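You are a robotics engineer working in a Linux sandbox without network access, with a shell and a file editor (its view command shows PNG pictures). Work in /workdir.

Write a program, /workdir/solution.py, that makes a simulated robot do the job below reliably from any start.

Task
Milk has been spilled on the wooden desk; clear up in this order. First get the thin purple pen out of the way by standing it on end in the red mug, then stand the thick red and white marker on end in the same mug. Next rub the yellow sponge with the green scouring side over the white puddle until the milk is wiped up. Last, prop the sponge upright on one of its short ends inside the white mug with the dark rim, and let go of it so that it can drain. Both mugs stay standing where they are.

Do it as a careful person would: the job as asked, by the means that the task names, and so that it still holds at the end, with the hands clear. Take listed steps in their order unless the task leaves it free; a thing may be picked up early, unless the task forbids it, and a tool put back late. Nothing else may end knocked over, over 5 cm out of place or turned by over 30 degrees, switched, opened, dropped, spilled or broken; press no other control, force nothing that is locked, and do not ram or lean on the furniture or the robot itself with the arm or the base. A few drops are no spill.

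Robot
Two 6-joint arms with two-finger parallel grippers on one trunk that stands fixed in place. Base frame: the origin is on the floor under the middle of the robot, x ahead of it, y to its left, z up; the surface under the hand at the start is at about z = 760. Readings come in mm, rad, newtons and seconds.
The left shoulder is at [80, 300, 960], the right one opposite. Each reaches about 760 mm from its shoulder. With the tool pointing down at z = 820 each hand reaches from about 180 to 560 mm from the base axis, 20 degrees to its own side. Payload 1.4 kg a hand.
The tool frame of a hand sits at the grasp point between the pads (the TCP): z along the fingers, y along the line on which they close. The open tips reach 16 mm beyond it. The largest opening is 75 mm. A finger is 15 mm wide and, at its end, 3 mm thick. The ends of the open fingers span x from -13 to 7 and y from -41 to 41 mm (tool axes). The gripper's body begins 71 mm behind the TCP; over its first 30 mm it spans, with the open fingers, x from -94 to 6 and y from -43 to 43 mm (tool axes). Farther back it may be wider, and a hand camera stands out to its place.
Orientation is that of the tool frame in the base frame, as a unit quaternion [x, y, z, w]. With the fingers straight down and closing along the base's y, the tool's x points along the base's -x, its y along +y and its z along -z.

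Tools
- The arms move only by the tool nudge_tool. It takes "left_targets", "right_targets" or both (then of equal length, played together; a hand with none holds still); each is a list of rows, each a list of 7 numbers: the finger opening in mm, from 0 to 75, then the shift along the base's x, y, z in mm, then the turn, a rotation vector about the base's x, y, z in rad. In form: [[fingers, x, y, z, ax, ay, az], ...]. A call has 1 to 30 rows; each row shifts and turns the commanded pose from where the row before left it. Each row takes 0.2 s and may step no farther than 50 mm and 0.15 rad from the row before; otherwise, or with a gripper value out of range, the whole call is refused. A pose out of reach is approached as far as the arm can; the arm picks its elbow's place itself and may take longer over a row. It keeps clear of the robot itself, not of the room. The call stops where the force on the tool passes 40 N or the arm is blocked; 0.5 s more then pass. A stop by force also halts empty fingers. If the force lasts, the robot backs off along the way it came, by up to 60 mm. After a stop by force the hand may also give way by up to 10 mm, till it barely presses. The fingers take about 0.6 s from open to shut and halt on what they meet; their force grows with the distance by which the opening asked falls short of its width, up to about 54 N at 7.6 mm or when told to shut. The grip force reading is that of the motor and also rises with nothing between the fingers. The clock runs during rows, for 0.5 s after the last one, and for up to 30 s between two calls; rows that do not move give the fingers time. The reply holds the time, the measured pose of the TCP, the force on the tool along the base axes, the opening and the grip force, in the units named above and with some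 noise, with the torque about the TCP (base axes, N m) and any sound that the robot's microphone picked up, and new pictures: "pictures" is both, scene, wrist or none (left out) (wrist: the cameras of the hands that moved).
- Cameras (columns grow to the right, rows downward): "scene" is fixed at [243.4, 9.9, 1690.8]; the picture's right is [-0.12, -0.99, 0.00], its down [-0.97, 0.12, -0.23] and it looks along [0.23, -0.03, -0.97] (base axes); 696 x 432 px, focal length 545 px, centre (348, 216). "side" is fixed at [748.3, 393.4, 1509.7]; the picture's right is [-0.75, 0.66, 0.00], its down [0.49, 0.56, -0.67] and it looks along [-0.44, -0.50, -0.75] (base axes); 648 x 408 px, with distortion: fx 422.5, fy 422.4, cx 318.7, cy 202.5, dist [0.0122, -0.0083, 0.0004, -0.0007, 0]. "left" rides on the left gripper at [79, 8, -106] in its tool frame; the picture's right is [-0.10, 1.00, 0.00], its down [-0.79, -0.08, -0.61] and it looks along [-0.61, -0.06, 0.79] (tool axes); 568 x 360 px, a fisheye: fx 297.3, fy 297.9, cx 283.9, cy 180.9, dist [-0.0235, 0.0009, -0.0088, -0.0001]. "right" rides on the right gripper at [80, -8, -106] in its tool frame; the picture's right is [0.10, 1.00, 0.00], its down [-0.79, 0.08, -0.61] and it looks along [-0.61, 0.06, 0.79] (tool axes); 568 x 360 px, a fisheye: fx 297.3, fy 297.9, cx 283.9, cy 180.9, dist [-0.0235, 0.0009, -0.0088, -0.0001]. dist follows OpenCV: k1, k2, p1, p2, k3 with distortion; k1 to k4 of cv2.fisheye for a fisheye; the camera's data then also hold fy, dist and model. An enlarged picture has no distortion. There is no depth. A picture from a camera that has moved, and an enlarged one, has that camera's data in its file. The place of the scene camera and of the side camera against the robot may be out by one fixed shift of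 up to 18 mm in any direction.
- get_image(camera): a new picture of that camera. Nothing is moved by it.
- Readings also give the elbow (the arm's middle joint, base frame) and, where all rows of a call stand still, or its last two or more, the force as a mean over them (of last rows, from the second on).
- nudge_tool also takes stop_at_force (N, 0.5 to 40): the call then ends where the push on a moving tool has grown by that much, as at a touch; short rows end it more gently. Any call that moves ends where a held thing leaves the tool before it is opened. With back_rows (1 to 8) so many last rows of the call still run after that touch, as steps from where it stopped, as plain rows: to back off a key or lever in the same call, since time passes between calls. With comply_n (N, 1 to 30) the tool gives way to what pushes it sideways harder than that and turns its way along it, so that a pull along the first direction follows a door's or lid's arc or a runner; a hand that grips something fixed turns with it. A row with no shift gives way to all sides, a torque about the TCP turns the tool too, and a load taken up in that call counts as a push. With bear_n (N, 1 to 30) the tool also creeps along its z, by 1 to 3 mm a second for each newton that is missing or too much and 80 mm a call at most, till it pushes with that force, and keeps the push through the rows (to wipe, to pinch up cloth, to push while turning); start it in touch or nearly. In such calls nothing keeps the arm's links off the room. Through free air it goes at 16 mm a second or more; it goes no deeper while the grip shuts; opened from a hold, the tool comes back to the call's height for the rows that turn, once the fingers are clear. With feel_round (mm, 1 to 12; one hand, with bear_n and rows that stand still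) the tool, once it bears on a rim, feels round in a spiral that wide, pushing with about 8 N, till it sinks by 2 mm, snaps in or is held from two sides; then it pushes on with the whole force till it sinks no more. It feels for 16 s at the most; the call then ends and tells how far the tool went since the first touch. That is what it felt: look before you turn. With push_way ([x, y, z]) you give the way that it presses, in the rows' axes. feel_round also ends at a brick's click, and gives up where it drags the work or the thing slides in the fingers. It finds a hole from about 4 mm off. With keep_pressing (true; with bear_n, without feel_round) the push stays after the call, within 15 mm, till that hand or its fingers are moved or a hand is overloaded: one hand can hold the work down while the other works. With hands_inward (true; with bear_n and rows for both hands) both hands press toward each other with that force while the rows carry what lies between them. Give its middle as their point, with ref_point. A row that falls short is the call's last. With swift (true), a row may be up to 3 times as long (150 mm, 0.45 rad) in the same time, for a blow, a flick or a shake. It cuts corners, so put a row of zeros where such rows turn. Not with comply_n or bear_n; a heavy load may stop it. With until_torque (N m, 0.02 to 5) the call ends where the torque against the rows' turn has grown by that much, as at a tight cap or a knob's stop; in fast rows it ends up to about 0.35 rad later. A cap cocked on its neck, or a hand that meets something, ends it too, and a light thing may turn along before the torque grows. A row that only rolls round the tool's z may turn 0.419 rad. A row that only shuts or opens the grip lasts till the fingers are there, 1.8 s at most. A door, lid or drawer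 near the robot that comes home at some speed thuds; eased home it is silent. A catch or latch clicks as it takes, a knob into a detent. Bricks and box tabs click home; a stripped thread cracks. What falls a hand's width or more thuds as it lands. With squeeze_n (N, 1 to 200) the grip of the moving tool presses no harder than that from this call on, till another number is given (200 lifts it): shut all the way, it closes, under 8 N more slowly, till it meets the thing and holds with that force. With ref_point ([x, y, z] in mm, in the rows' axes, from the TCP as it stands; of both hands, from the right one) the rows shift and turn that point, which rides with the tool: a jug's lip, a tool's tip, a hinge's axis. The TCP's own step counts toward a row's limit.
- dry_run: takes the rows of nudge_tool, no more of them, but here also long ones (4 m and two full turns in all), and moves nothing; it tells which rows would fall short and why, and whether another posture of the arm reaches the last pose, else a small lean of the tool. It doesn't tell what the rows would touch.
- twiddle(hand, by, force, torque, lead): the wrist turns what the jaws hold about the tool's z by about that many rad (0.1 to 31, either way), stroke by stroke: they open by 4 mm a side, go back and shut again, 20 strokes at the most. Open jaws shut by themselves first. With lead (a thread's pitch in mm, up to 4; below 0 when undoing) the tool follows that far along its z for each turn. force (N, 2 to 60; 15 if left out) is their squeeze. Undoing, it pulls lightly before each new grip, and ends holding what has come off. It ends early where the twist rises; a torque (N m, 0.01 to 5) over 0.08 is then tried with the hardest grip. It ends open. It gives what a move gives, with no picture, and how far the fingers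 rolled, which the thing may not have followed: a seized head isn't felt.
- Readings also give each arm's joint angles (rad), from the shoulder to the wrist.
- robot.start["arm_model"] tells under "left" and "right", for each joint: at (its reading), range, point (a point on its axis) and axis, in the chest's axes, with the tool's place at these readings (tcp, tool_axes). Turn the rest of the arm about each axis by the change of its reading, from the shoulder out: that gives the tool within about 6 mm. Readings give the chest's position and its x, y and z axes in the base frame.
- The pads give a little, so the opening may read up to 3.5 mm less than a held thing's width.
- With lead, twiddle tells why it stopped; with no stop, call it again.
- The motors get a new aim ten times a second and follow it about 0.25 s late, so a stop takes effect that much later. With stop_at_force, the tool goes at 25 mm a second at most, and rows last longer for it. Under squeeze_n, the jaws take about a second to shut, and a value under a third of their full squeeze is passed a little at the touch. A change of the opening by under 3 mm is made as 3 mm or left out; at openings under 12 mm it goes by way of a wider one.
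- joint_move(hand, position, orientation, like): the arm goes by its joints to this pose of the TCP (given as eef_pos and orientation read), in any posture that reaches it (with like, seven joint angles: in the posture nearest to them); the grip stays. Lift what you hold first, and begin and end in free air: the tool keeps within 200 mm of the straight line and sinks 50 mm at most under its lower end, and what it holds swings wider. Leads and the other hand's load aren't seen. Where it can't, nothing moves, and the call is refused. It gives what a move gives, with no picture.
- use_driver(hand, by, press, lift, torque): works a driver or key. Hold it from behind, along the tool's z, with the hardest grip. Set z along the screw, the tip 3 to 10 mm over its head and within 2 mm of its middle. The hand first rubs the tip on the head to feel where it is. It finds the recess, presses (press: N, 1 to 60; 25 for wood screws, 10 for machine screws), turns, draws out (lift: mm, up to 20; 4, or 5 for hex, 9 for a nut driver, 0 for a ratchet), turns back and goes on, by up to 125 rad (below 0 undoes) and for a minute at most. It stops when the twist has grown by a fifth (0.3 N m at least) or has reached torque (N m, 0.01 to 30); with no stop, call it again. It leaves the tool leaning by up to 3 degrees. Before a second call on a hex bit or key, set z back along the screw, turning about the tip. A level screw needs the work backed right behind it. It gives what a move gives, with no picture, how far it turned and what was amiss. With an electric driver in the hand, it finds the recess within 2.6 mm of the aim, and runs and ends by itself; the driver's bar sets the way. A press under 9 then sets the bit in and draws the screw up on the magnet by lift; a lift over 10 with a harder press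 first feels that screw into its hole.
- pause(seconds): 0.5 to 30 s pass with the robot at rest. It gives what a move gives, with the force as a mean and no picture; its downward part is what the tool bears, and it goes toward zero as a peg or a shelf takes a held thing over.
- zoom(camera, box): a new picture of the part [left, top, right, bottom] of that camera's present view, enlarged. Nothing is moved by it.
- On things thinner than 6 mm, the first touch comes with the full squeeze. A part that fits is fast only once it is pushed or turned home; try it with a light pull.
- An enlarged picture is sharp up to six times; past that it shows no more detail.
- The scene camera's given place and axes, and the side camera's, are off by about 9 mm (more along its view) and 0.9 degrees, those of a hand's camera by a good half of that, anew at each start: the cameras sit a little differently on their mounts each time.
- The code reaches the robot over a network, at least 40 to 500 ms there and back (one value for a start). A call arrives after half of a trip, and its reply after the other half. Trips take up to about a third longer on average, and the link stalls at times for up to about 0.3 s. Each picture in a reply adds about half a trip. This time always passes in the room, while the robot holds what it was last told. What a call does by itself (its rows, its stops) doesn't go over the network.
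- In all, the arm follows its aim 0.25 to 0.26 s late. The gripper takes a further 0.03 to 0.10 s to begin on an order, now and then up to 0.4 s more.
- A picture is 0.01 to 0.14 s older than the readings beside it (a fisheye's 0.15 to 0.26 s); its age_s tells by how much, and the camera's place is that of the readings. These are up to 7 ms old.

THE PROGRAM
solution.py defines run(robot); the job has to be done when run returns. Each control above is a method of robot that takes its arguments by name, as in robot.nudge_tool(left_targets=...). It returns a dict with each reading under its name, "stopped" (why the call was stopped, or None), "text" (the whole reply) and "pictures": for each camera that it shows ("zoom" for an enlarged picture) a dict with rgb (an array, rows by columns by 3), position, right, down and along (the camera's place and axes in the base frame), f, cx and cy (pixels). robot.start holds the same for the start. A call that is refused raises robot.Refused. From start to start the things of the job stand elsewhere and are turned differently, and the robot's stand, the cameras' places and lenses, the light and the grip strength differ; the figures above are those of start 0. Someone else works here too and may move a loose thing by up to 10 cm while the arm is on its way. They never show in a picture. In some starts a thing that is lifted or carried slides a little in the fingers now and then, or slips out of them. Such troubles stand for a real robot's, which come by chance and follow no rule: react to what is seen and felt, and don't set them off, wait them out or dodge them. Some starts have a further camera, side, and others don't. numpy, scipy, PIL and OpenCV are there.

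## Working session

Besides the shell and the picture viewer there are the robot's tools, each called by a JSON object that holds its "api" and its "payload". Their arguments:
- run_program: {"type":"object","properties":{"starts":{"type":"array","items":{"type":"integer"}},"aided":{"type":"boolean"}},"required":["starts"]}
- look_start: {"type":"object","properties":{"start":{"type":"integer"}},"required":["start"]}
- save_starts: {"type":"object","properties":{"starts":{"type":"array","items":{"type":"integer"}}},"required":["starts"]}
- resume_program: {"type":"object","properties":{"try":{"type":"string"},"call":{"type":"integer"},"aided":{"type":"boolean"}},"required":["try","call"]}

Start 0 reads:
time: 0.0
left_eef_pos: [398.1, 302.9, 884.8]
left_orientation: [0.001, 1.0, 0.004, 0.003]
left_contact_force: [-0.4, 0.9, -0.2]
left_torque: [0.0, -0.02, 0.02]
left_opening: 75.1
left_grip_force: 0.1
left_joint angles: [-0.003, 0.464, 0.0, 1.63, 1.04, 1.578, -0.005]
left_elbow: [197.9, 301.0, 1196.0]
right_eef_pos: [396.9, -302.9, 884.4]
right_orientation: [0.0, 1.0, -0.003, 0.0]
right_contact_force: [-0.4, 0.3, -0.6]
right_torque: [0.01, 0.04, 0.01]
right_opening: 75.1
right_grip_force: 0.1
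right_joint angles: [-0.005, 0.468, 0.0, 1.628, 1.045, 1.576, -0.005]
right_elbow: [199.0, -301.0, 1196.0]
chest position: [0.0, 0.3, 960.0]
chest axes: [[1.0, 0.0, 0.0], [0.0, 1.0, 0.0], [0.0, 0.0, 1.0]]
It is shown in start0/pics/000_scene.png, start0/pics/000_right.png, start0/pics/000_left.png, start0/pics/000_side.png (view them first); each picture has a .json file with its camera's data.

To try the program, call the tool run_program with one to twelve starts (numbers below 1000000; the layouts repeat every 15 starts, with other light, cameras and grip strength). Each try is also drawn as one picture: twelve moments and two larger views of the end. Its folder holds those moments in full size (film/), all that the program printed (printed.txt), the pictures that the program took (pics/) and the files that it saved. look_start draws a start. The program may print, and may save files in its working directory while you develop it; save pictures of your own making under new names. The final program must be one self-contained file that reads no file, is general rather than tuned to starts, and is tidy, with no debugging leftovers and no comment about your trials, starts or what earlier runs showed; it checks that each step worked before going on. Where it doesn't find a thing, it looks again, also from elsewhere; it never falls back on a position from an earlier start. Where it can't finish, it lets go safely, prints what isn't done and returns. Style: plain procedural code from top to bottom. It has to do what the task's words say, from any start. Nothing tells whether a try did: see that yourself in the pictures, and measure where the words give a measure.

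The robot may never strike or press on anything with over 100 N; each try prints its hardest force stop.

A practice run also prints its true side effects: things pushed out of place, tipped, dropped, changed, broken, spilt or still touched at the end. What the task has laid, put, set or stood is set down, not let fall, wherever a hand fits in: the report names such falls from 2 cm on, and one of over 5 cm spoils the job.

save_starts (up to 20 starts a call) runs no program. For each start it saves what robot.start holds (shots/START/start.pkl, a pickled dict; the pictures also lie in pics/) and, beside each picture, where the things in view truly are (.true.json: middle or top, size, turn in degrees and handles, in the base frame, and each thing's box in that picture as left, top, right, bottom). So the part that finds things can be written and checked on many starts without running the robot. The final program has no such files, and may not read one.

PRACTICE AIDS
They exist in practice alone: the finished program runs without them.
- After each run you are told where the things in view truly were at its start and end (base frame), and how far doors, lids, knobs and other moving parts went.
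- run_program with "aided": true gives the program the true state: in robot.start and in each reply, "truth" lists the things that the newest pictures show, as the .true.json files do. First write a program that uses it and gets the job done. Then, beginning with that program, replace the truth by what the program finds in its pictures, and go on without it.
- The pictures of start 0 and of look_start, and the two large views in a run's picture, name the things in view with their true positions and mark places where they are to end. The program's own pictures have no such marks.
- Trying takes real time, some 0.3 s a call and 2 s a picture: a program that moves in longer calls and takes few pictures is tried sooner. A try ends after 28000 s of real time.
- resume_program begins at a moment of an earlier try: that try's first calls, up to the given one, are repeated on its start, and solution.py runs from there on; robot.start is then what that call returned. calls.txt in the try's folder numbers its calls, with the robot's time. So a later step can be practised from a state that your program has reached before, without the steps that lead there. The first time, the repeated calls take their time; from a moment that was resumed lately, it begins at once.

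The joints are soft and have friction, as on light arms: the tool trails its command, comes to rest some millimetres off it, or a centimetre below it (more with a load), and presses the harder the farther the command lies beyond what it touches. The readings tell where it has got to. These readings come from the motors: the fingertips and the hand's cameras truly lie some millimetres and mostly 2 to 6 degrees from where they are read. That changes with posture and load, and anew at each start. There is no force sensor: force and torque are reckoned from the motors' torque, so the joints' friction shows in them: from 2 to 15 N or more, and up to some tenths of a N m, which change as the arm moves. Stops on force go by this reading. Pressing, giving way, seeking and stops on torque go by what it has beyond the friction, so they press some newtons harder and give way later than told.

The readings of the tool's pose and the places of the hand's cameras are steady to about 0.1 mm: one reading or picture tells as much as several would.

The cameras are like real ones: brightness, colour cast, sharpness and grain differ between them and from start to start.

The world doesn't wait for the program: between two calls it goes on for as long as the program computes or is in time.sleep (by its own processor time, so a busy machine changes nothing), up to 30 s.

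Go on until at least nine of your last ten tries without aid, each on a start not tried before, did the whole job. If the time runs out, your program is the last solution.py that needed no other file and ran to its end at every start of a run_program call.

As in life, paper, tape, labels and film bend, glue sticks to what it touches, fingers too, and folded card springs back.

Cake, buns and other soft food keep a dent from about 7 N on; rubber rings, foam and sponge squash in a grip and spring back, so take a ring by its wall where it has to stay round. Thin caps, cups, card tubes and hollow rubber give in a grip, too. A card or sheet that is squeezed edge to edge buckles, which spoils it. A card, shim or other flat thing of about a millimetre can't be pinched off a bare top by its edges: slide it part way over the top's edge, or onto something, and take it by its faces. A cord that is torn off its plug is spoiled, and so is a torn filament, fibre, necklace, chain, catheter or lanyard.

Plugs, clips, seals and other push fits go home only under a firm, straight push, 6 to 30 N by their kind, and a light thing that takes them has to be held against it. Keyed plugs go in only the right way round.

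```bash
cd /workdir; ls -laR . | head -60; cat start0/pics/*.json; nproc; python3 -c "import numpy, scipy, cv2, PIL; print(numpy.__version__, scipy.__version__, cv2.__version__, PIL.__version__)"; python3 --version; pip list 2>/dev/null
```

```text
.:
total 16
drwxr-xr-x  4 agent agent 4096 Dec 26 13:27 .
drwxr-xr-x 22 root  root  4096 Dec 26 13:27 ..
drwxr-xr-x  2 agent agent 4096 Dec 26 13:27 pics
drwxr-xr-x  3 agent agent 4096 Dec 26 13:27 start0

./pics:
total 8
drwxr-xr-x 2 agent agent 4096 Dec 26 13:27 .
drwxr-xr-x 4 agent agent 4096 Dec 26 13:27 ..

./start0:
total 12
drwxr-xr-x 3 agent agent 4096 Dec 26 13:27 .
drwxr-xr-x 4 agent agent 4096 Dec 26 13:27 ..
drwxr-xr-x 2 agent agent 4096 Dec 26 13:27 pics

./start0/pics:
total 1464
drwxr-xr-x 2 agent agent   4096 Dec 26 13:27 .
drwxr-xr-x 3 agent agent   4096 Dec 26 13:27 ..
-rw-r--r-- 1 agent agent    273 Jan  1  1970 000_left.json
-rw-r--r-- 1 agent agent 310567 Jan  1  1970 000_left.png
-rw-r--r-- 1 agent agent    275 Jan  1  1970 000_right.json
-rw-r--r-- 1 agent agent 264915 Jan  1  1970 000_right.png
-rw-r--r-- 1 agent agent    195 Jan  1  1970 000_scene.json
-rw-r--r-- 1 agent agent 457781 Jan  1  1970 000_scene.png
-rw-r--r-- 1 agent agent    274 Jan  1  1970 000_side.json
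-rw-r--r-- 1 agent agent 435926 Jan  1  1970 000_side.png
{"position": [318.2, 309.6, 991.2], "right": [0.0994, 0.995, 0.0077], "down": [0.7828, -0.0829, 0.6168], "along": [0.6144, -0.0554, -0.7871], "f": 297.3, "cx": 283.9, "cy": 180.9, "fy": 297.9, "dist": [-0.0235, 0.0009, -0.0088, -0.0001], "model": "fisheye", "age_s": 0.211}{"position": [317.7, -309.3, 991.2], "right": [-0.0971, 0.9953, -0.0058], "down": [0.7873, 0.0804, 0.6114], "along": [0.6089, 0.0547, -0.7914], "f": 297.3, "cx": 283.9, "cy": 180.9, "fy": 297.9, "dist": [-0.0235, 0.0009, -0.0088, -0.0001], "model": "fisheye", "age_s": 0.227}{"position": [243.4, 9.9, 1690.8], "right": [-0.1192, -0.9929, 0.0], "down": [-0.9669, 0.1161, -0.2274], "along": [0.2258, -0.0271, -0.9738], "f": 545.4, "cx": 348.0, "cy": 216.0, "age_s": 0.102}{"position": [748.3, 393.4, 1509.7], "right": [-0.7528, 0.6583, 0.0], "down": [0.491, 0.5614, -0.6661], "along": [-0.4385, -0.5014, -0.7458], "f": 422.5, "cx": 318.7, "cy": 202.5, "fy": 422.4, "dist": [0.0122, -0.0083, 0.0004, -0.0007, 0], "model": "radial", "age_s": 0.103}2
2.3.5 1.16.1 4.12.0 12.3.0
Python 3.13.15
```

View /workdir/start0/pics/000_scene.png

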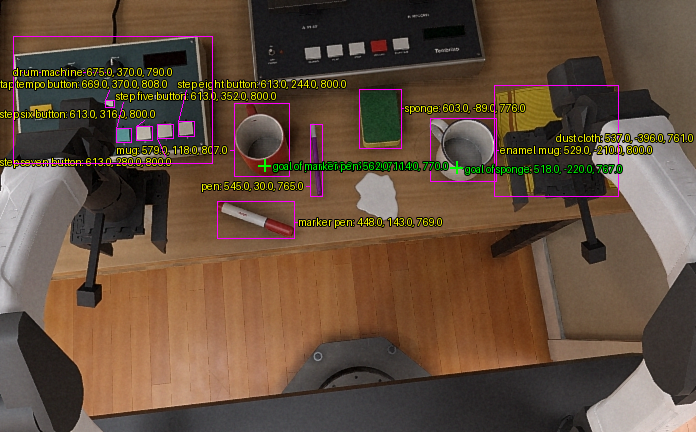

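View /workdir/start0/pics/000_right.png

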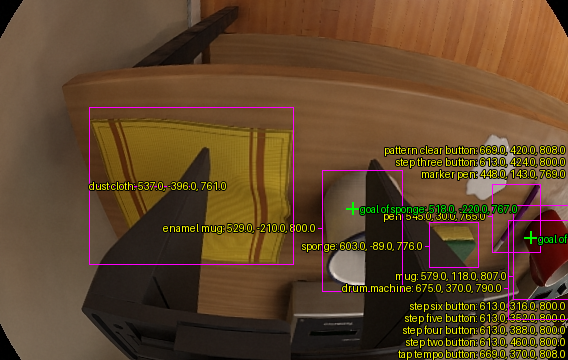

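View /workdir/start0/pics/000_left.png

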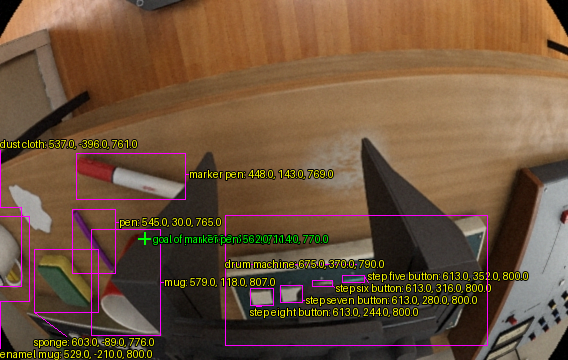

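View /workdir/start0/pics/000_side.png

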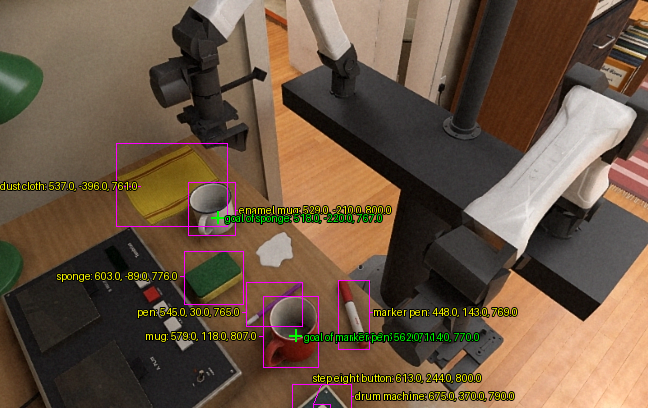

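{"api": "save_starts", "payload": {"starts": [0,1,2,3,4,5,6,7,8,9,10,11,12,13,14,15,16,17,18,19]}}

```text
shots/0: start.pkl, pics/000_scene.true.json, pics/000_right.true.json, pics/000_left.true.json, pics/000_side.true.json
shots/1: start.pkl, pics/000_scene.true.json, pics/000_right.true.json, pics/000_left.true.json, pics/000_side.true.json
shots/2: start.pkl, pics/000_scene.true.json, pics/000_right.true.json, pics/000_left.true.json, pics/000_side.true.json
shots/3: start.pkl, pics/000_scene.true.json, pics/000_right.true.json, pics/000_left.true.json, pics/000_side.true.json
shots/4: start.pkl, pics/000_scene.true.json, pics/000_right.true.json, pics/000_left.true.json, pics/000_side.true.json
shots/5: start.pkl, pics/000_scene.true.json, pics/000_right.true.json, pics/000_left.true.json, pics/000_side.true.json
shots/6: start.pkl, pics/000_scene.true.json, pics/000_right.true.json, pics/000_left.true.json, pics/000_side.true.json
shots/7: start.pkl, pics/000_scene.true.json, pics/000_right.true.json, pics/000_left.true.json, pics/000_side.true.json
shots/8: start.pkl, pics/000_scene.true.json, pics/000_right.true.json, pics/000_left.true.json, pics/000_side.true.json
shots/9: start.pkl, pics/000_scene.true.json, pics/000_right.true.json, pics/000_left.true.json, pics/000_side.true.json
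shots/10: start.pkl, pics/000_scene.true.json, pics/000_right.true.json, pics/000_left.true.json, pics/000_side.true.json
shots/11: start.pkl, pics/000_scene.true.json, pics/000_right.true.json, pics/000_left.true.json, pics/000_side.true.json
shots/12: start.pkl, pics/000_scene.true.json, pics/000_right.true.json, pics/000_left.true.json, pics/000_side.true.json
shots/13: start.pkl, pics/000_scene.true.json, pics/000_right.true.json, pics/000_left.true.json, pics/000_side.true.json
shots/14: start.pkl, pics/000_scene.true.json, pics/000_right.true.json, pics/000_left.true.json, pics/000_side.true.json
shots/15: start.pkl, pics/000_scene.true.json, pics/000_right.true.json, pics/000_left.true.json, pics/000_side.true.json
shots/16: start.pkl, pics/000_scene.true.json, pics/000_right.true.json, pics/000_left.true.json, pics/000_side.true.json
shots/17: start.pkl, pics/000_scene.true.json, pics/000_right.true.json, pics/000_left.true.json, pics/000_side.true.json
shots/18: start.pkl, pics/000_scene.true.json, pics/000_right.true.json, pics/000_left.true.json, pics/000_side.true.json
shots/19: start.pkl, pics/000_scene.true.json, pics/000_right.true.json, pics/000_left.true.json, pics/000_side.true.json
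```

```bash
cd /workdir; ls -R shots/0 shots/1; cat shots/0/pics/000_scene.true.json; python3 -c "
import pickle
d=pickle.load(open('shots/0/start.pkl','rb'))
for k,v in d.items():
    if k=='pictures':
        for c,p in v.items(): print(c,{a:(b if a!='rgb' else b.shape) for a,b in p.items()})
    else: print(k,repr(v))
"
```

```text
shots/0:
pics
start.pkl

shots/0/pics:
000_left.json
000_left.png
000_left.true.json
000_right.json
000_right.png
000_right.true.json
000_scene.json
000_scene.png
000_scene.true.json
000_side.json
000_side.png
000_side.true.json

shots/1:
pics
start.pkl

shots/1/pics:
000_left.json
000_left.png
000_left.true.json
000_right.json
000_right.png
000_right.true.json
000_scene.json
000_scene.png
000_scene.true.json
000_side.json
000_side.png
000_side.true.json
{"time_s": 0.0, "things": [{"name": "pen", "centre": [545.0, 30.0, 765.0], "size": [130.0, 9.0, 11.0], "yaw": 0.0, "tilt": 0, "foot_top_z": [760.0, 770.0], "box": [310, 124, 322, 196]}, {"name": "mug", "centre": [579.0, 118.0, 807.0], "size": [116.0, 78.0, 95.0], "yaw": 12.0, "tilt": 0, "foot_top_z": [760.0, 855.0], "handles": [[632.0, 129.0, 815.0]], "box": [234, 103, 289, 176]}, {"name": "marker pen", "centre": [448.0, 143.0, 769.0], "size": [135.0, 20.0, 18.0], "yaw": -116.0, "tilt": 0, "foot_top_z": [760.0, 778.0], "box": [217, 201, 294, 238]}, {"name": "sponge", "centre": [603.0, -89.0, 776.0], "corners": [[649.0, -60.0, 777.0], [559.0, -58.0, 763.0], [558.0, -118.0, 777.0], [647.0, -120.0, 789.0]], "top_z": 792.0, "box": [359, 89, 401, 148]}, {"name": "enamel mug", "centre": [529.0, -210.0, 800.0], "size": [118.0, 86.0, 80.0], "yaw": 41.0, "tilt": 0, "foot_top_z": [760.0, 840.0], "handles": [[572.0, -173.0, 811.0]], "box": [430, 118, 496, 181]}, {"name": "dust cloth", "centre": [537.0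, -396.0, 761.0], "corners": [[441.0, -297.0, 762.0], [433.0, -496.0, 761.0], [631.0, -500.0, 762.0], [635.0, -302.0, 762.0]], "top_z": 767.0, "own_corners": [[433.0, -496.0, 761.0], [631.0, -500.0, 762.0], [635.0, -302.0, 762.0], [441.0, -297.0, 762.0]], "lies_open": 1.0, "box": [494, 85, 618, 196]}, {"name": "step six button", "centre": [613.0, 316.0, 800.0], "handles": [[613.0, 316.0, 802.0]], "moves": "slides", "axis": [0.15, 0.0, -0.99], "now": -0.0, "shut_open": [0.0, 3.0], "box": [136, 126, 152, 140]}, {"name": "step seven button", "centre": [613.0, 280.0, 800.0], "handles": [[613.0, 280.0, 802.0]], "moves": "slides", "axis": [0.15, 0.0, -0.99], "now": -0.0, "shut_open": [0.0, 3.0], "box": [157, 124, 173, 138]}, {"name": "step five button", "centre": [613.0, 352.0, 800.0], "handles": [[613.0, 352.0, 802.0]], "moves": "slides", "axis": [0.15, 0.0, -0.99], "now": -0.0, "shut_open": [0.0, 3.0], "box": [116, 128, 131, 142]}, {"name": "step eight button", "centre": [613.0, 244.0, 800.0], "handles": [[613.0, 244.0, 802.0]], "moves": "slides", "axis": [0.15, 0.0, -0.99], "now": -0.0, "shut_open": [0.0, 3.0], "box": [178, 121, 194, 136]}, {"name": "step four button", "centre": [613.0, 388.0, 800.0], "handles": [[613.0, 388.0, 802.0]], "moves": "slides", "axis": [0.15, 0.0, -0.99], "now": -0.0, "shut_open": [0.0, 3.0]}, {"name": "step three button", "centre": [613.0, 424.0, 800.0], "handles": [[613.0, 424.0, 802.0]], "moves": "slides", "axis": [0.15, 0.0, -0.99], "now": -0.0, "shut_open": [0.0, 3.0]}, {"name": "step two button", "centre": [613.0, 460.0, 800.0], "handles": [[613.0, 460.0, 802.0]], "moves": "slides", "axis": [0.15, 0.0, -0.99], "now": -0.0, "shut_open": [0.0, 3.0]}, {"name": "tap tempo button", "centre": [669.0, 370.0, 808.0], "handles": [[669.0, 370.0, 811.0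]], "moves": "slides", "axis": [0.15, 0.0, -0.99], "now": -0.0, "shut_open": [0.0, 3.0], "box": [105, 100, 114, 107]}, {"name": "pattern clear button", "centre": [669.0, 420.0, 808.0], "handles": [[669.0, 420.0, 811.0]], "moves": "slides", "axis": [0.15, 0.0, -0.99], "now": -0.0, "shut_open": [0.0, 3.0]}, {"name": "drum machine", "centre": [675.0, 370.0, 790.0], "size": [320.0, 200.0, 60.0], "yaw": -90.0, "tilt": 0, "foot_top_z": [760.0, 820.0], "box": [13, 36, 212, 163]}]}stopped None
text 'time: 0.0\nleft_eef_pos: [398.1, 302.9, 884.8]\nleft_orientation: [0.001, 1.0, 0.004, 0.003]\nleft_contact_force: [-0.4, 0.9, -0.2]\nleft_torque: [0.0, -0.02, 0.02]\nleft_opening: 75.1\nleft_grip_force: 0.1\nleft_joint angles: [-0.003, 0.464, 0.0, 1.63, 1.04, 1.578, -0.005]\nleft_elbow: [197.9, 301.0, 1196.0]\nright_eef_pos: [396.9, -302.9, 884.4]\nright_orientation: [0.0, 1.0, -0.003, 0.0]\nright_contact_force: [-0.4, 0.3, -0.6]\nright_torque: [0.01, 0.04, 0.01]\nright_opening: 75.1\nright_grip_force: 0.1\nright_joint angles: [-0.005, 0.468, 0.0, 1.628, 1.045, 1.576, -0.005]\nright_elbow: [199.0, -301.0, 1196.0]\nchest position: [0.0, 0.3, 960.0]\nchest axes: [[1.0, 0.0, 0.0], [0.0, 1.0, 0.0], [0.0, 0.0, 1.0]]'
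time 0.0
left_eef_pos [398.1, 302.9, 884.8]
left_orientation [0.001, 1.0, 0.004, 0.003]
left_contact_force [-0.4, 0.9, -0.2]
left_torque [0.0, -0.02, 0.02]
left_opening 75.1
left_grip_force 0.1
left_joint angles [-0.003, 0.464, 0.0, 1.63, 1.04, 1.578, -0.005]
left_elbow [197.9, 301.0, 1196.0]
right_eef_pos [396.9, -302.9, 884.4]
right_orientation [0.0, 1.0, -0.003, 0.0]
right_contact_force [-0.4, 0.3, -0.6]
right_torque [0.01, 0.04, 0.01]
right_opening 75.1
right_grip_force 0.1
right_joint angles [-0.005, 0.468, 0.0, 1.628, 1.045, 1.576, -0.005]
right_elbow [199.0, -301.0, 1196.0]
chest position [0.0, 0.3, 960.0]
chest axes [[1.0, 0.0, 0.0], [0.0, 1.0, 0.0], [0.0, 0.0, 1.0]]
scene {'position': array([ 243.4,    9.9, 1690.8]), 'right': array([-0.1192, -0.9929,  0.    ]), 'down': array([-0.9669,  0.1161, -0.2274]), 'along': array([ 0.2258, -0.0271, -0.9738]), 'f': 545.4, 'cx': 348.0, 'cy': 216.0, 'age_s': 0.102, 'rgb': (432, 696, 3)}
right {'position': array([ 317.7, -309.3,  991.2]), 'right': array([-0.0971,  0.9953, -0.0058]), 'down': array([0.7873, 0.0804, 0.6114]), 'along': array([ 0.6089,  0.0547, -0.7914]), 'f': 297.3, 'cx': 283.9, 'cy': 180.9, 'fy': 297.9, 'dist': array([-0.0235,  0.0009, -0.0088, -0.0001]), 'model': 'fisheye', 'age_s': 0.227, 'rgb': (360, 568, 3)}
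left {'position': array([318.2, 309.6, 991.2]), 'right': array([0.0994, 0.995 , 0.0077]), 'down': array([ 0.7828, -0.0829,  0.6168]), 'along': array([ 0.6144, -0.0554, -0.7871]), 'f': 297.3, 'cx': 283.9, 'cy': 180.9, 'fy': 297.9, 'dist': array([-0.0235,  0.0009, -0.0088, -0.0001]), 'model': 'fisheye', 'age_s': 0.211, 'rgb': (360, 568, 3)}
side {'position': array([ 748.3,  393.4, 1509.7]), 'right': array([-0.7528,  0.6583,  0.    ]), 'down': array([ 0.491 ,  0.5614, -0.6661]), 'along': array([-0.4385, -0.5014, -0.7458]), 'f': 422.5, 'cx': 318.7, 'cy': 202.5, 'fy': 422.4, 'dist': array([ 0.0122, -0.0083,  0.0004, -0.0007,  0.    ]), 'model': 'radial', 'age_s': 0.103, 'rgb': (408, 648, 3)}
arm_model {'left': {'at': [-0.00419, 0.46478, 0.0, 1.62961, 1.04074, 1.57795, -0.00559], 'range': [[-2.58309, 3.01942], [-1.53589, 2.05949], [0.0, 0.0], [0.03491, 3.05433], [-1.53589, 1.53589], [0.03491, 3.10669], [-2.05949, 2.05949]], 'point': [[60.0, 300.0, -40.9], [80.0, 300.1, 0.0], [80.0, 300.1, 0.0], [198.3, 300.6, 236.0], [440.5, 301.6, 165.4], [480.5, 301.8, 91.7], [441.2, 301.9, 56.1]], 'axis': [[0.0, 0.0, -1.0], [-0.0042, 1.0, 0.0], [0.0, 0.0, 0.0], [-0.0042, 1.0, 0.0], [-0.0042, 1.0, 0.0], [1.0, 0.0042, 0.0064], [-0.0064, -0.0072, 1.0]], 'slides': [False, False, False, False, False, False, False], 'tcp': [398.1, 302.9, -75.1], 'tool_axes': [[-1.0, 0.0013, -0.0064], [0.0013, 1.0, 0.0072], [0.0064, 0.0072, -1.0]]}, 'right': {'at': [-0.00559, 0.4674, 0.0, 1.62857, 1.04598, 1.57656, -0.00593], 'range': [[-2.58309, 3.01942], [-1.53589, 2.05949], [0.0, 0.0], [0.03491, 3.05433], [-1.53589, 1.53589], [0.03491, 3.10669], [-2.05949, 2.05949]], 'point': [[60.0, -300.0, -40.9], [80.0, -300.1, 0.0], [80.0, -300.1, 0.0], [199.0, -300.8, 235.7], [441.0, -302.1, 164.8], [480.5, -302.4, 90.7],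 [441.0, -302.3, 55.5]], 'axis': [[0.0, 0.0, 1.0], [0.0056, 1.0, 0.0], [0.0, 0.0, 0.0], [0.0056, 1.0, 0.0], [0.0056, 1.0, 0.0], [-1.0, 0.0056, 0.0005], [-0.0005, -0.0058, -1.0]], 'slides': [False, False, False, False, False, False, False], 'tcp': [396.9, -303.1, -75.5], 'tool_axes': [[-1.0, -0.0004, 0.0005], [-0.0004, 1.0, -0.0058], [-0.0005, -0.0058, -1.0]]}}
```

```bash
cd /workdir; mkdir -p tmp; cat > tmp/sheet.py <<'E'
import pickle, numpy as np, cv2, json
ims=[]
for s in range(20):
    d=pickle.load(open(f'shots/{s}/start.pkl','rb'))
    print(s, {k:(v['rgb'].shape, np.round(v['position']).tolist(), round(v['f'])) for k,v in d['pictures'].items() if k in('scene','side')}, d['left_eef_pos'], d['right_eef_pos'], d['chest position'])
    im=d['pictures']['scene']['rgb'][:,:,::-1].copy()
    im=cv2.resize(im,(696,432))
    cv2.putText(im,str(s),(10,420),0,1,(0,255,0),2)
    ims.append(im)
for k in range(0,20,6):
    g=ims[k:k+6]
    while len(g)<6: g.append(np.zeros_like(ims[0]))
    cv2.imwrite(f'tmp/sheet{k//6}.png',np.vstack([np.hstack(g[i:i+2]) for i in (0,2,4)]))
for s in range(20):
    seen={}
    for c in ('scene','left','right','side'):
        try: t=json.load(open(f'shots/{s}/pics/000_{c}.true.json'))
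        except: continue
        for th in t['things']: seen.setdefault(th['name'],th)
    print('---',s,[n for n in seen if 'button' not in n and n not in('pen','mug','marker pen','sponge','enamel mug')])
    for n in ('pen','marker pen','mug','enamel mug','sponge'):
        th=seen.get(n)
        if th: print('  ',n,th['centre'],th.get('size'),th.get('yaw'),th.get('handles'),th.get('corners'),th.get('top_z'),th.get('foot_top_z'))
E
python3 tmp/sheet.py
```

```text
0 {'scene': ((432, 696, 3), [243.0, 10.0, 1691.0], 545), 'side': ((408, 648, 3), [748.0, 393.0, 1510.0], 422)} [398.1, 302.9, 884.8] [396.9, -302.9, 884.4] [0.0, 0.3, 960.0]
1 {'scene': ((432, 696, 3), [334.0, 208.0, 1728.0], 411), 'side': ((408, 648, 3), [749.0, -338.0, 1616.0], 472)} [398.1, 302.6, 885.2] [396.3, -302.5, 884.7] [-0.0, -0.2, 959.9]
2 {'scene': ((432, 696, 3), [470.0, 198.0, 1726.0], 500), 'side': ((408, 648, 3), [118.0, 673.0, 1818.0], 554)} [399.5, 300.0, 885.8] [397.5, -303.0, 884.7] [-0.1, -0.1, 960.1]
3 {'scene': ((432, 696, 3), [144.0, 68.0, 1708.0], 465), 'side': ((408, 648, 3), [804.0, -404.0, 1483.0], 528)} [399.1, 299.1, 885.4] [397.1, -300.8, 884.4] [-0.1, 0.1, 960.0]
4 {'scene': ((432, 696, 3), [658.0, 166.0, 1697.0], 482), 'side': ((408, 648, 3), [839.0, -482.0, 1469.0], 499)} [396.7, 301.2, 885.5] [396.7, -299.6, 884.3] [0.0, -0.0, 960.0]
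5 {'scene': ((432, 696, 3), [199.0, 78.0, 1730.0], 453), 'side': ((408, 648, 3), [734.0, -371.0, 1547.0], 519)} [399.2, 302.1, 886.2] [399.4, -299.5, 884.5] [-0.1, -0.0, 960.2]
6 {'scene': ((432, 696, 3), [485.0, 10.0, 1760.0], 570), 'side': ((408, 648, 3), [159.0, 659.0, 1866.0], 554)} [394.1, 301.8, 890.0] [397.0, -300.0, 884.4] [-0.1, -0.0, 959.9]
7 {'scene': ((432, 696, 3), [158.0, -176.0, 1705.0], 490), 'side': ((408, 648, 3), [663.0, 362.0, 1570.0], 441)} [397.0, 302.8, 885.7] [397.9, -302.8, 884.6] [0.1, -0.1, 960.1]
8 {'scene': ((432, 696, 3), [283.0, 88.0, 1736.0], 404), 'side': ((408, 648, 3), [725.0, 410.0, 1547.0], 416)} [399.1, 303.2, 884.9] [394.7, -299.3, 884.4] [0.1, 0.0, 959.9]
9 {'scene': ((432, 696, 3), [123.0, -22.0, 1720.0], 594), 'side': ((408, 648, 3), [705.0, -384.0, 1595.0], 519)} [398.4, 297.7, 885.5] [396.9, -300.0, 884.3] [0.1, -0.1, 960.0]
10 {'scene': ((432, 696, 3), [265.0, 34.0, 1718.0], 450), 'side': ((408, 648, 3), [842.0, 373.0, 1431.0], 438)} [397.0, 299.6, 885.5] [398.2, -299.4, 884.7] [0.1, -0.1, 960.0]
11 {'scene': ((432, 696, 3), [104.0, 91.0, 1699.0], 467), 'side': ((408, 648, 3), [842.0, 674.0, 1752.0], 554)} [397.0, 302.8, 885.5] [394.3, -299.2, 884.5] [0.1, 0.0, 960.0]
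12 {'scene': ((432, 696, 3), [81.0, 60.0, 1717.0], 542), 'side': ((408, 648, 3), [844.0, 455.0, 1467.0], 426)} [396.8, 299.3, 884.9] [396.9, -301.8, 884.4] [-0.0, -0.1, 959.9]
13 {'scene': ((432, 696, 3), [566.0, -157.0, 1740.0], 481), 'side': ((408, 648, 3), [669.0, 500.0, 1548.0], 406)} [397.7, 301.8, 885.4] [398.1, -303.4, 884.6] [0.1, -0.0, 960.2]
14 {'scene': ((432, 696, 3), [293.0, -21.0, 1738.0], 528), 'side': ((408, 648, 3), [850.0, -329.0, 1486.0], 465)} [398.2, 299.2, 884.8] [397.8, -299.5, 884.5] [0.1, -0.0, 960.0]
15 {'scene': ((432, 696, 3), [587.0, 164.0, 1672.0], 435), 'side': ((408, 648, 3), [928.0, -381.0, 1855.0], 554)} [397.7, 298.2, 884.7] [396.9, -299.3, 884.5] [0.1, 0.1, 959.9]
16 {'scene': ((432, 696, 3), [225.0, 154.0, 1726.0], 386), 'side': ((408, 648, 3), [888.0, -468.0, 1418.0], 498)} [398.3, 301.5, 885.3] [396.7, -299.6, 884.4] [0.1, 0.0, 960.0]
17 {'scene': ((432, 696, 3), [465.0, 58.0, 1759.0], 525), 'side': ((408, 648, 3), [824.0, -478.0, 1481.0], 477)} [398.9, 303.2, 885.9] [397.7, -302.8, 884.5] [0.1, -0.2, 960.1]
18 {'scene': ((432, 696, 3), [116.0, 82.0, 1695.0], 462), 'side': ((408, 648, 3), [696.0, -378.0, 1570.0], 516)} [398.9, 303.4, 885.1] [397.1, -300.8, 884.6] [0.1, 0.0, 960.1]
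19 {'scene': ((432, 696, 3), [323.0, -39.0, 1748.0], 496), 'side': ((408, 648, 3), [785.0, 363.0, 1550.0], 437)} [396.7, 300.5, 885.1] [396.8, -299.7, 884.4] [-0.0, -0.2, 960.0]
--- 0 ['dust cloth', 'drum machine']
   pen [545.0, 30.0, 765.0] [130.0, 9.0, 11.0] 0.0 None None None [760.0, 770.0]
   marker pen [448.0, 143.0, 769.0] [135.0, 20.0, 18.0] -116.0 None None None [760.0, 778.0]
   mug [579.0, 118.0, 807.0] [116.0, 78.0, 95.0] 12.0 [[632.0, 129.0, 815.0]] None None [760.0, 855.0]
   enamel mug [529.0, -210.0, 800.0] [118.0, 86.0, 80.0] 41.0 [[572.0, -173.0, 811.0]] None None [760.0, 840.0]
   sponge [603.0, -89.0, 776.0] None None None [[649.0, -60.0, 777.0], [559.0, -58.0, 763.0], [558.0, -118.0, 777.0], [647.0, -120.0, 789.0]] 792.0 None
--- 1 ['dust cloth']
   pen [508.0, -63.0, 765.0] [130.0, 9.0, 11.0] 1.0 None None None [760.0, 770.0]
   marker pen [421.0, 157.0, 769.0] [135.0, 20.0, 18.0] -86.0 None None None [760.0, 778.0]
   mug [548.0, 20.0, 807.0] [116.0, 78.0, 95.0] 0.0 [[602.0, 20.0, 815.0]] None None [760.0, 855.0]
   enamel mug [525.0, -308.0, 800.0] [118.0, 86.0, 80.0] 70.0 [[545.0, -255.0, 811.0]] None None [760.0, 840.0]
   sponge [556.0, -150.0, 776.0] None None None [[529.0, -103.0, 777.0], [523.0, -192.0, 789.0], [583.0, -197.0, 777.0], [589.0, -108.0, 763.0]] 792.0 None
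--- 2 ['dust cloth']
   pen [514.0, -83.0, 765.0] [130.0, 9.0, 11.0] -170.0 None None None [760.0, 770.0]
   marker pen [442.0, 145.0, 769.0] [135.0, 20.0, 18.0] 4.0 None None None [760.0, 778.0]
   mug [542.0, -1.0, 807.0] [116.0, 78.0, 95.0] 172.0 [[489.0, 6.0, 815.0]] None None [760.0, 855.0]
   enamel mug [528.0, -323.0, 800.0] [118.0, 86.0, 80.0] 14.0 [[583.0, -309.0, 811.0]] None None [760.0, 840.0]
   sponge [554.0, -196.0, 776.0] None None None [[542.0, -143.0, 763.0], [510.0, -227.0, 763.0], [566.0, -249.0, 763.0], [598.0, -165.0, 777.0]] 792.0 None
--- 3 ['dust cloth', 'drum machine']
   pen [476.0, 31.0, 765.0] [130.0, 9.0, 11.0] 16.0 None None None [760.0, 770.0]
   marker pen [408.0, 232.0, 769.0] [135.0, 20.0, 18.0] 35.0 None None None [760.0, 778.0]
   mug [548.0, 120.0, 807.0] [116.0, 78.0, 95.0] 0.0 [[602.0, 120.0, 815.0]] None None [760.0, 855.0]
   enamel mug [498.0, -202.0, 800.0] [118.0, 86.0, 80.0] 120.0 [[469.0, -153.0, 811.0]] None None [760.0, 840.0]
   sponge [540.0, -60.0, 776.0] None None None [[585.0, -30.0, 763.0], [495.0, -30.0, 763.0], [495.0, -90.0, 763.0], [585.0, -90.0, 789.0]] 792.0 None
--- 4 ['dust cloth']
   pen [487.0, -46.0, 765.0] [130.0, 9.0, 11.0] 122.0 None None None [760.0, 770.0]
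   marker pen [460.0, 179.0, 769.0] [135.0, 20.0, 18.0] -29.0 None None None [760.0, 778.0]
   mug [598.0, 20.0, 807.0] [116.0, 78.0, 95.0] 0.0 [[652.0, 20.0, 815.0]] None None [760.0, 855.0]
   enamel mug [530.0, -301.0, 800.0] [118.0, 86.0, 80.0] 27.0 [[581.0, -276.0, 811.0]] None None [760.0, 840.0]
   sponge [595.0, -174.0, 776.0] None None None [[638.0, -141.0, 763.0], [548.0, -147.0, 763.0], [552.0, -207.0, 763.0], [642.0, -201.0, 777.0]] 792.0 None
--- 5 ['dust cloth', 'drum machine']
   pen [453.0, 19.0, 765.0] [130.0, 9.0, 11.0] -11.0 None None None [760.0, 770.0]
   marker pen [402.0, 225.0, 769.0] [135.0, 20.0, 18.0] 81.0 None None None [760.0, 778.0]
   mug [514.0, 128.0, 807.0] [116.0, 78.0, 95.0] -59.0 [[542.0, 82.0, 815.0]] None None [760.0, 855.0]
   enamel mug [464.0, -195.0, 800.0] [118.0, 86.0, 80.0] 157.0 [[412.0, -173.0, 811.0]] None None [760.0, 840.0]
   sponge [531.0, -55.0, 776.0] None None None [[575.0, -24.0, 777.0], [485.0, -26.0, 789.0], [487.0, -86.0, 777.0], [577.0, -84.0, 763.0]] 792.0 None
--- 6 ['dust cloth']
   pen [501.0, -16.0, 765.0] [130.0, 9.0, 11.0] 15.0 None None None [760.0, 770.0]
   marker pen [430.0, 227.0, 769.0] [135.0, 20.0, 18.0] 129.0 None None None [760.0, 778.0]
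   mug [548.0, 70.0, 807.0] [116.0, 78.0, 95.0] 0.0 [[602.0, 70.0, 815.0]] None None [760.0, 855.0]
   enamel mug [518.0, -270.0, 800.0] [118.0, 86.0, 80.0] -153.0 [[467.0, -295.0, 811.0]] None None [760.0, 840.0]
   sponge [548.0, -128.0, 776.0] None None None [[507.0, -93.0, 763.0], [500.0, -153.0, 777.0], [589.0, -163.0, 789.0], [596.0, -104.0, 763.0]] 792.0 None
--- 7 ['dust cloth']
   pen [495.0, -20.0, 765.0] [130.0, 9.0, 11.0] 0.0 None None None [760.0, 770.0]
   marker pen [367.0, 180.0, 769.0] [135.0, 20.0, 18.0] 100.0 None None None [760.0, 778.0]
   mug [514.0, 65.0, 807.0] [116.0, 78.0, 95.0] -150.0 [[467.0, 38.0, 815.0]] None None [760.0, 855.0]
   enamel mug [463.0, -268.0, 800.0] [118.0, 86.0, 80.0] -64.0 [[487.0, -320.0, 811.0]] None None [760.0, 840.0]
   sponge [540.0, -110.0, 776.0] None None None [[585.0, -80.0, 763.0], [495.0, -80.0, 763.0], [495.0, -140.0, 763.0], [585.0, -140.0, 789.0]] 792.0 None
--- 8 ['dust cloth']
   pen [525.0, -49.0, 765.0] [130.0, 9.0, 11.0] 5.0 None None None [760.0, 770.0]
   marker pen [440.0, 179.0, 769.0] [135.0, 20.0, 18.0] -56.0 None None None [760.0, 778.0]
   mug [598.0, 20.0, 807.0] [116.0, 78.0, 95.0] 0.0 [[652.0, 20.0, 815.0]] None None [760.0, 855.0]
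   enamel mug [515.0, -312.0, 800.0] [118.0, 86.0, 80.0] 17.0 [[570.0, -295.0, 811.0]] None None [760.0, 840.0]
   sponge [581.0, -144.0, 776.0] None None None [[591.0, -91.0, 789.0], [536.0, -114.0, 777.0], [571.0, -197.0, 763.0], [626.0, -174.0, 777.0]] 792.0 None
--- 9 ['dust cloth', 'drum machine']
   pen [515.0, 43.0, 765.0] [130.0, 9.0, 11.0] 3.0 None None None [760.0, 770.0]
   marker pen [438.0, 250.0, 769.0] [135.0, 20.0, 18.0] 134.0 None None None [760.0, 778.0]
   mug [548.0, 120.0, 807.0] [116.0, 78.0, 95.0] 0.0 [[602.0, 120.0, 815.0]] None None [760.0, 855.0]
   enamel mug [542.0, -180.0, 800.0] [118.0, 86.0, 80.0] -170.0 [[486.0, -189.0, 811.0]] None None [760.0, 840.0]
   sponge [540.0, -60.0, 776.0] None None None [[585.0, -30.0, 763.0], [495.0, -30.0, 763.0], [495.0, -90.0, 763.0], [585.0, -90.0, 789.0]] 792.0 None
--- 10 ['dust cloth', 'drum machine']
   pen [487.0, 11.0, 765.0] [130.0, 9.0, 11.0] 175.0 None None None [760.0, 770.0]
   marker pen [395.0, 197.0, 769.0] [135.0, 20.0, 18.0] -93.0 None None None [760.0, 778.0]
   mug [555.0, 108.0, 807.0] [116.0, 78.0, 95.0] 102.0 [[544.0, 160.0, 815.0]] None None [760.0, 855.0]
   enamel mug [457.0, -203.0, 800.0] [118.0, 86.0, 80.0] 54.0 [[490.0, -157.0, 811.0]] None None [760.0, 840.0]
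   sponge [528.0, -65.0, 776.0] None None None [[507.0, -15.0, 763.0], [490.0, -103.0, 777.0], [549.0, -115.0, 763.0], [566.0, -27.0, 763.0]] 792.0 None
--- 11 ['dust cloth', 'drum machine']
   pen [485.0, -25.0, 765.0] [130.0, 9.0, 11.0] 12.0 None None None [760.0, 770.0]
   marker pen [416.0, 103.0, 769.0] [135.0, 20.0, 18.0] 95.0 None None None [760.0, 778.0]
   mug [515.0, 73.0, 807.0] [116.0, 78.0, 95.0] -98.0 [[508.0, 20.0, 815.0]] None None [760.0, 855.0]
   enamel mug [532.0, -271.0, 800.0] [118.0, 86.0, 80.0] 160.0 [[479.0, -251.0, 811.0]] None None [760.0, 840.0]
   sponge [556.0, -102.0, 776.0] None None None [[601.0, -73.0, 763.0], [512.0, -71.0, 763.0], [511.0, -131.0, 777.0], [600.0, -133.0, 789.0]] 792.0 None
--- 12 ['dust cloth', 'drum machine']
   pen [472.0, 20.0, 765.0] [130.0, 9.0, 11.0] 12.0 None None None [760.0, 770.0]
   marker pen [419.0, 285.0, 769.0] [135.0, 20.0, 18.0] 148.0 None None None [760.0, 778.0]
   mug [548.0, 120.0, 807.0] [116.0, 78.0, 95.0] 0.0 [[602.0, 120.0, 815.0]] None None [760.0, 855.0]
   enamel mug [469.0, -220.0, 800.0] [118.0, 86.0, 80.0] -28.0 [[519.0, -247.0, 811.0]] None None [760.0, 840.0]
   sponge [552.0, -85.0, 776.0] None None None [[597.0, -55.0, 763.0], [507.0, -55.0, 763.0], [507.0, -115.0, 763.0], [597.0, -115.0, 777.0]] 792.0 None
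--- 13 ['dust cloth']
   pen [540.0, -2.0, 765.0] [130.0, 9.0, 11.0] -2.0 None None None [760.0, 770.0]
   marker pen [489.0, 246.0, 769.0] [135.0, 20.0, 18.0] 92.0 None None None [760.0, 778.0]
   mug [561.0, 81.0, 807.0] [116.0, 78.0, 95.0] 157.0 [[512.0, 102.0, 815.0]] None None [760.0, 855.0]
   enamel mug [567.0, -226.0, 800.0] [118.0, 86.0, 80.0] -155.0 [[516.0, -250.0, 811.0]] None None [760.0, 840.0]
   sponge [590.0, -60.0, 776.0] None None None [[635.0, -30.0, 763.0], [545.0, -30.0, 763.0], [545.0, -90.0, 763.0], [635.0, -90.0, 789.0]] 792.0 None
--- 14 ['dust cloth']
   pen [479.0, 7.0, 765.0] [130.0, 9.0, 11.0] -6.0 None None None [760.0, 770.0]
   marker pen [395.0, 136.0, 769.0] [135.0, 20.0, 18.0] 153.0 None None None [760.0, 778.0]
   mug [548.0, 70.0, 807.0] [116.0, 78.0, 95.0] 0.0 [[602.0, 70.0, 815.0]] None None [760.0, 855.0]
   enamel mug [526.0, -262.0, 800.0] [118.0, 86.0, 80.0] -15.0 [[581.0, -277.0, 811.0]] None None [760.0, 840.0]
   sponge [540.0, -76.0, 776.0] None None None [[559.0, -26.0, 777.0], [500.0, -39.0, 763.0], [521.0, -127.0, 763.0], [580.0, -113.0, 763.0]] 792.0 None
--- 15 ['dust cloth']
   pen [545.0, 30.0, 765.0] [130.0, 9.0, 11.0] 0.0 None None None [760.0, 770.0]
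   marker pen [448.0, 143.0, 769.0] [135.0, 20.0, 18.0] -116.0 None None None [760.0, 778.0]
   mug [579.0, 118.0, 807.0] [116.0, 78.0, 95.0] 12.0 [[632.0, 129.0, 815.0]] None None [760.0, 855.0]
   enamel mug [529.0, -210.0, 800.0] [118.0, 86.0, 80.0] 41.0 [[572.0, -173.0, 811.0]] None None [760.0, 840.0]
   sponge [603.0, -89.0, 776.0] None None None [[649.0, -60.0, 777.0], [559.0, -58.0, 763.0], [558.0, -118.0, 777.0], [647.0, -120.0, 789.0]] 792.0 None
--- 16 []
   pen [508.0, -63.0, 765.0] [130.0, 9.0, 11.0] 1.0 None None None [760.0, 770.0]
   marker pen [421.0, 157.0, 769.0] [135.0, 20.0, 18.0] -86.0 None None None [760.0, 778.0]
   mug [548.0, 20.0, 807.0] [116.0, 78.0, 95.0] 0.0 [[602.0, 20.0, 815.0]] None None [760.0, 855.0]
   enamel mug [525.0, -308.0, 800.0] [118.0, 86.0, 80.0] 70.0 [[545.0, -255.0, 811.0]] None None [760.0, 840.0]
   sponge [556.0, -150.0, 776.0] None None None [[529.0, -103.0, 777.0], [523.0, -192.0, 789.0], [583.0, -197.0, 777.0], [589.0, -108.0, 763.0]] 792.0 None
--- 17 ['dust cloth']
   pen [514.0, -83.0, 765.0] [130.0, 9.0, 11.0] -170.0 None None None [760.0, 770.0]
   marker pen [442.0, 145.0, 769.0] [135.0, 20.0, 18.0] 4.0 None None None [760.0, 778.0]
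   mug [542.0, -1.0, 807.0] [116.0, 78.0, 95.0] 172.0 [[489.0, 6.0, 815.0]] None None [760.0, 855.0]
   enamel mug [528.0, -323.0, 800.0] [118.0, 86.0, 80.0] 14.0 [[583.0, -309.0, 811.0]] None None [760.0, 840.0]
   sponge [554.0, -196.0, 776.0] None None None [[542.0, -143.0, 763.0], [510.0, -227.0, 763.0], [566.0, -249.0, 763.0], [598.0, -165.0, 777.0]] 792.0 None
--- 18 ['dust cloth', 'drum machine']
   pen [476.0, 31.0, 765.0] [130.0, 9.0, 11.0] 16.0 None None None [760.0, 770.0]
   marker pen [408.0, 232.0, 769.0] [135.0, 20.0, 18.0] 35.0 None None None [760.0, 778.0]
   mug [548.0, 120.0, 807.0] [116.0, 78.0, 95.0] 0.0 [[602.0, 120.0, 815.0]] None None [760.0, 855.0]
   enamel mug [498.0, -202.0, 800.0] [118.0, 86.0, 80.0] 120.0 [[469.0, -153.0, 811.0]] None None [760.0, 840.0]
   sponge [540.0, -60.0, 776.0] None None None [[585.0, -30.0, 763.0], [495.0, -30.0, 763.0], [495.0, -90.0, 763.0], [585.0, -90.0, 789.0]] 792.0 None
--- 19 ['dust cloth']
   pen [487.0, -46.0, 765.0] [130.0, 9.0, 11.0] 122.0 None None None [760.0, 770.0]
   marker pen [460.0, 179.0, 769.0] [135.0, 20.0, 18.0] -29.0 None None None [760.0, 778.0]
   mug [598.0, 20.0, 807.0] [116.0, 78.0, 95.0] 0.0 [[652.0, 20.0, 815.0]] None None [760.0, 855.0]
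   enamel mug [530.0, -301.0, 800.0] [118.0, 86.0, 80.0] 27.0 [[581.0, -276.0, 811.0]] None None [760.0, 840.0]
   sponge [595.0, -174.0, 776.0] None None None [[638.0, -141.0, 763.0], [548.0, -147.0, 763.0], [552.0, -207.0, 763.0], [642.0, -201.0, 777.0]] 792.0 None
```

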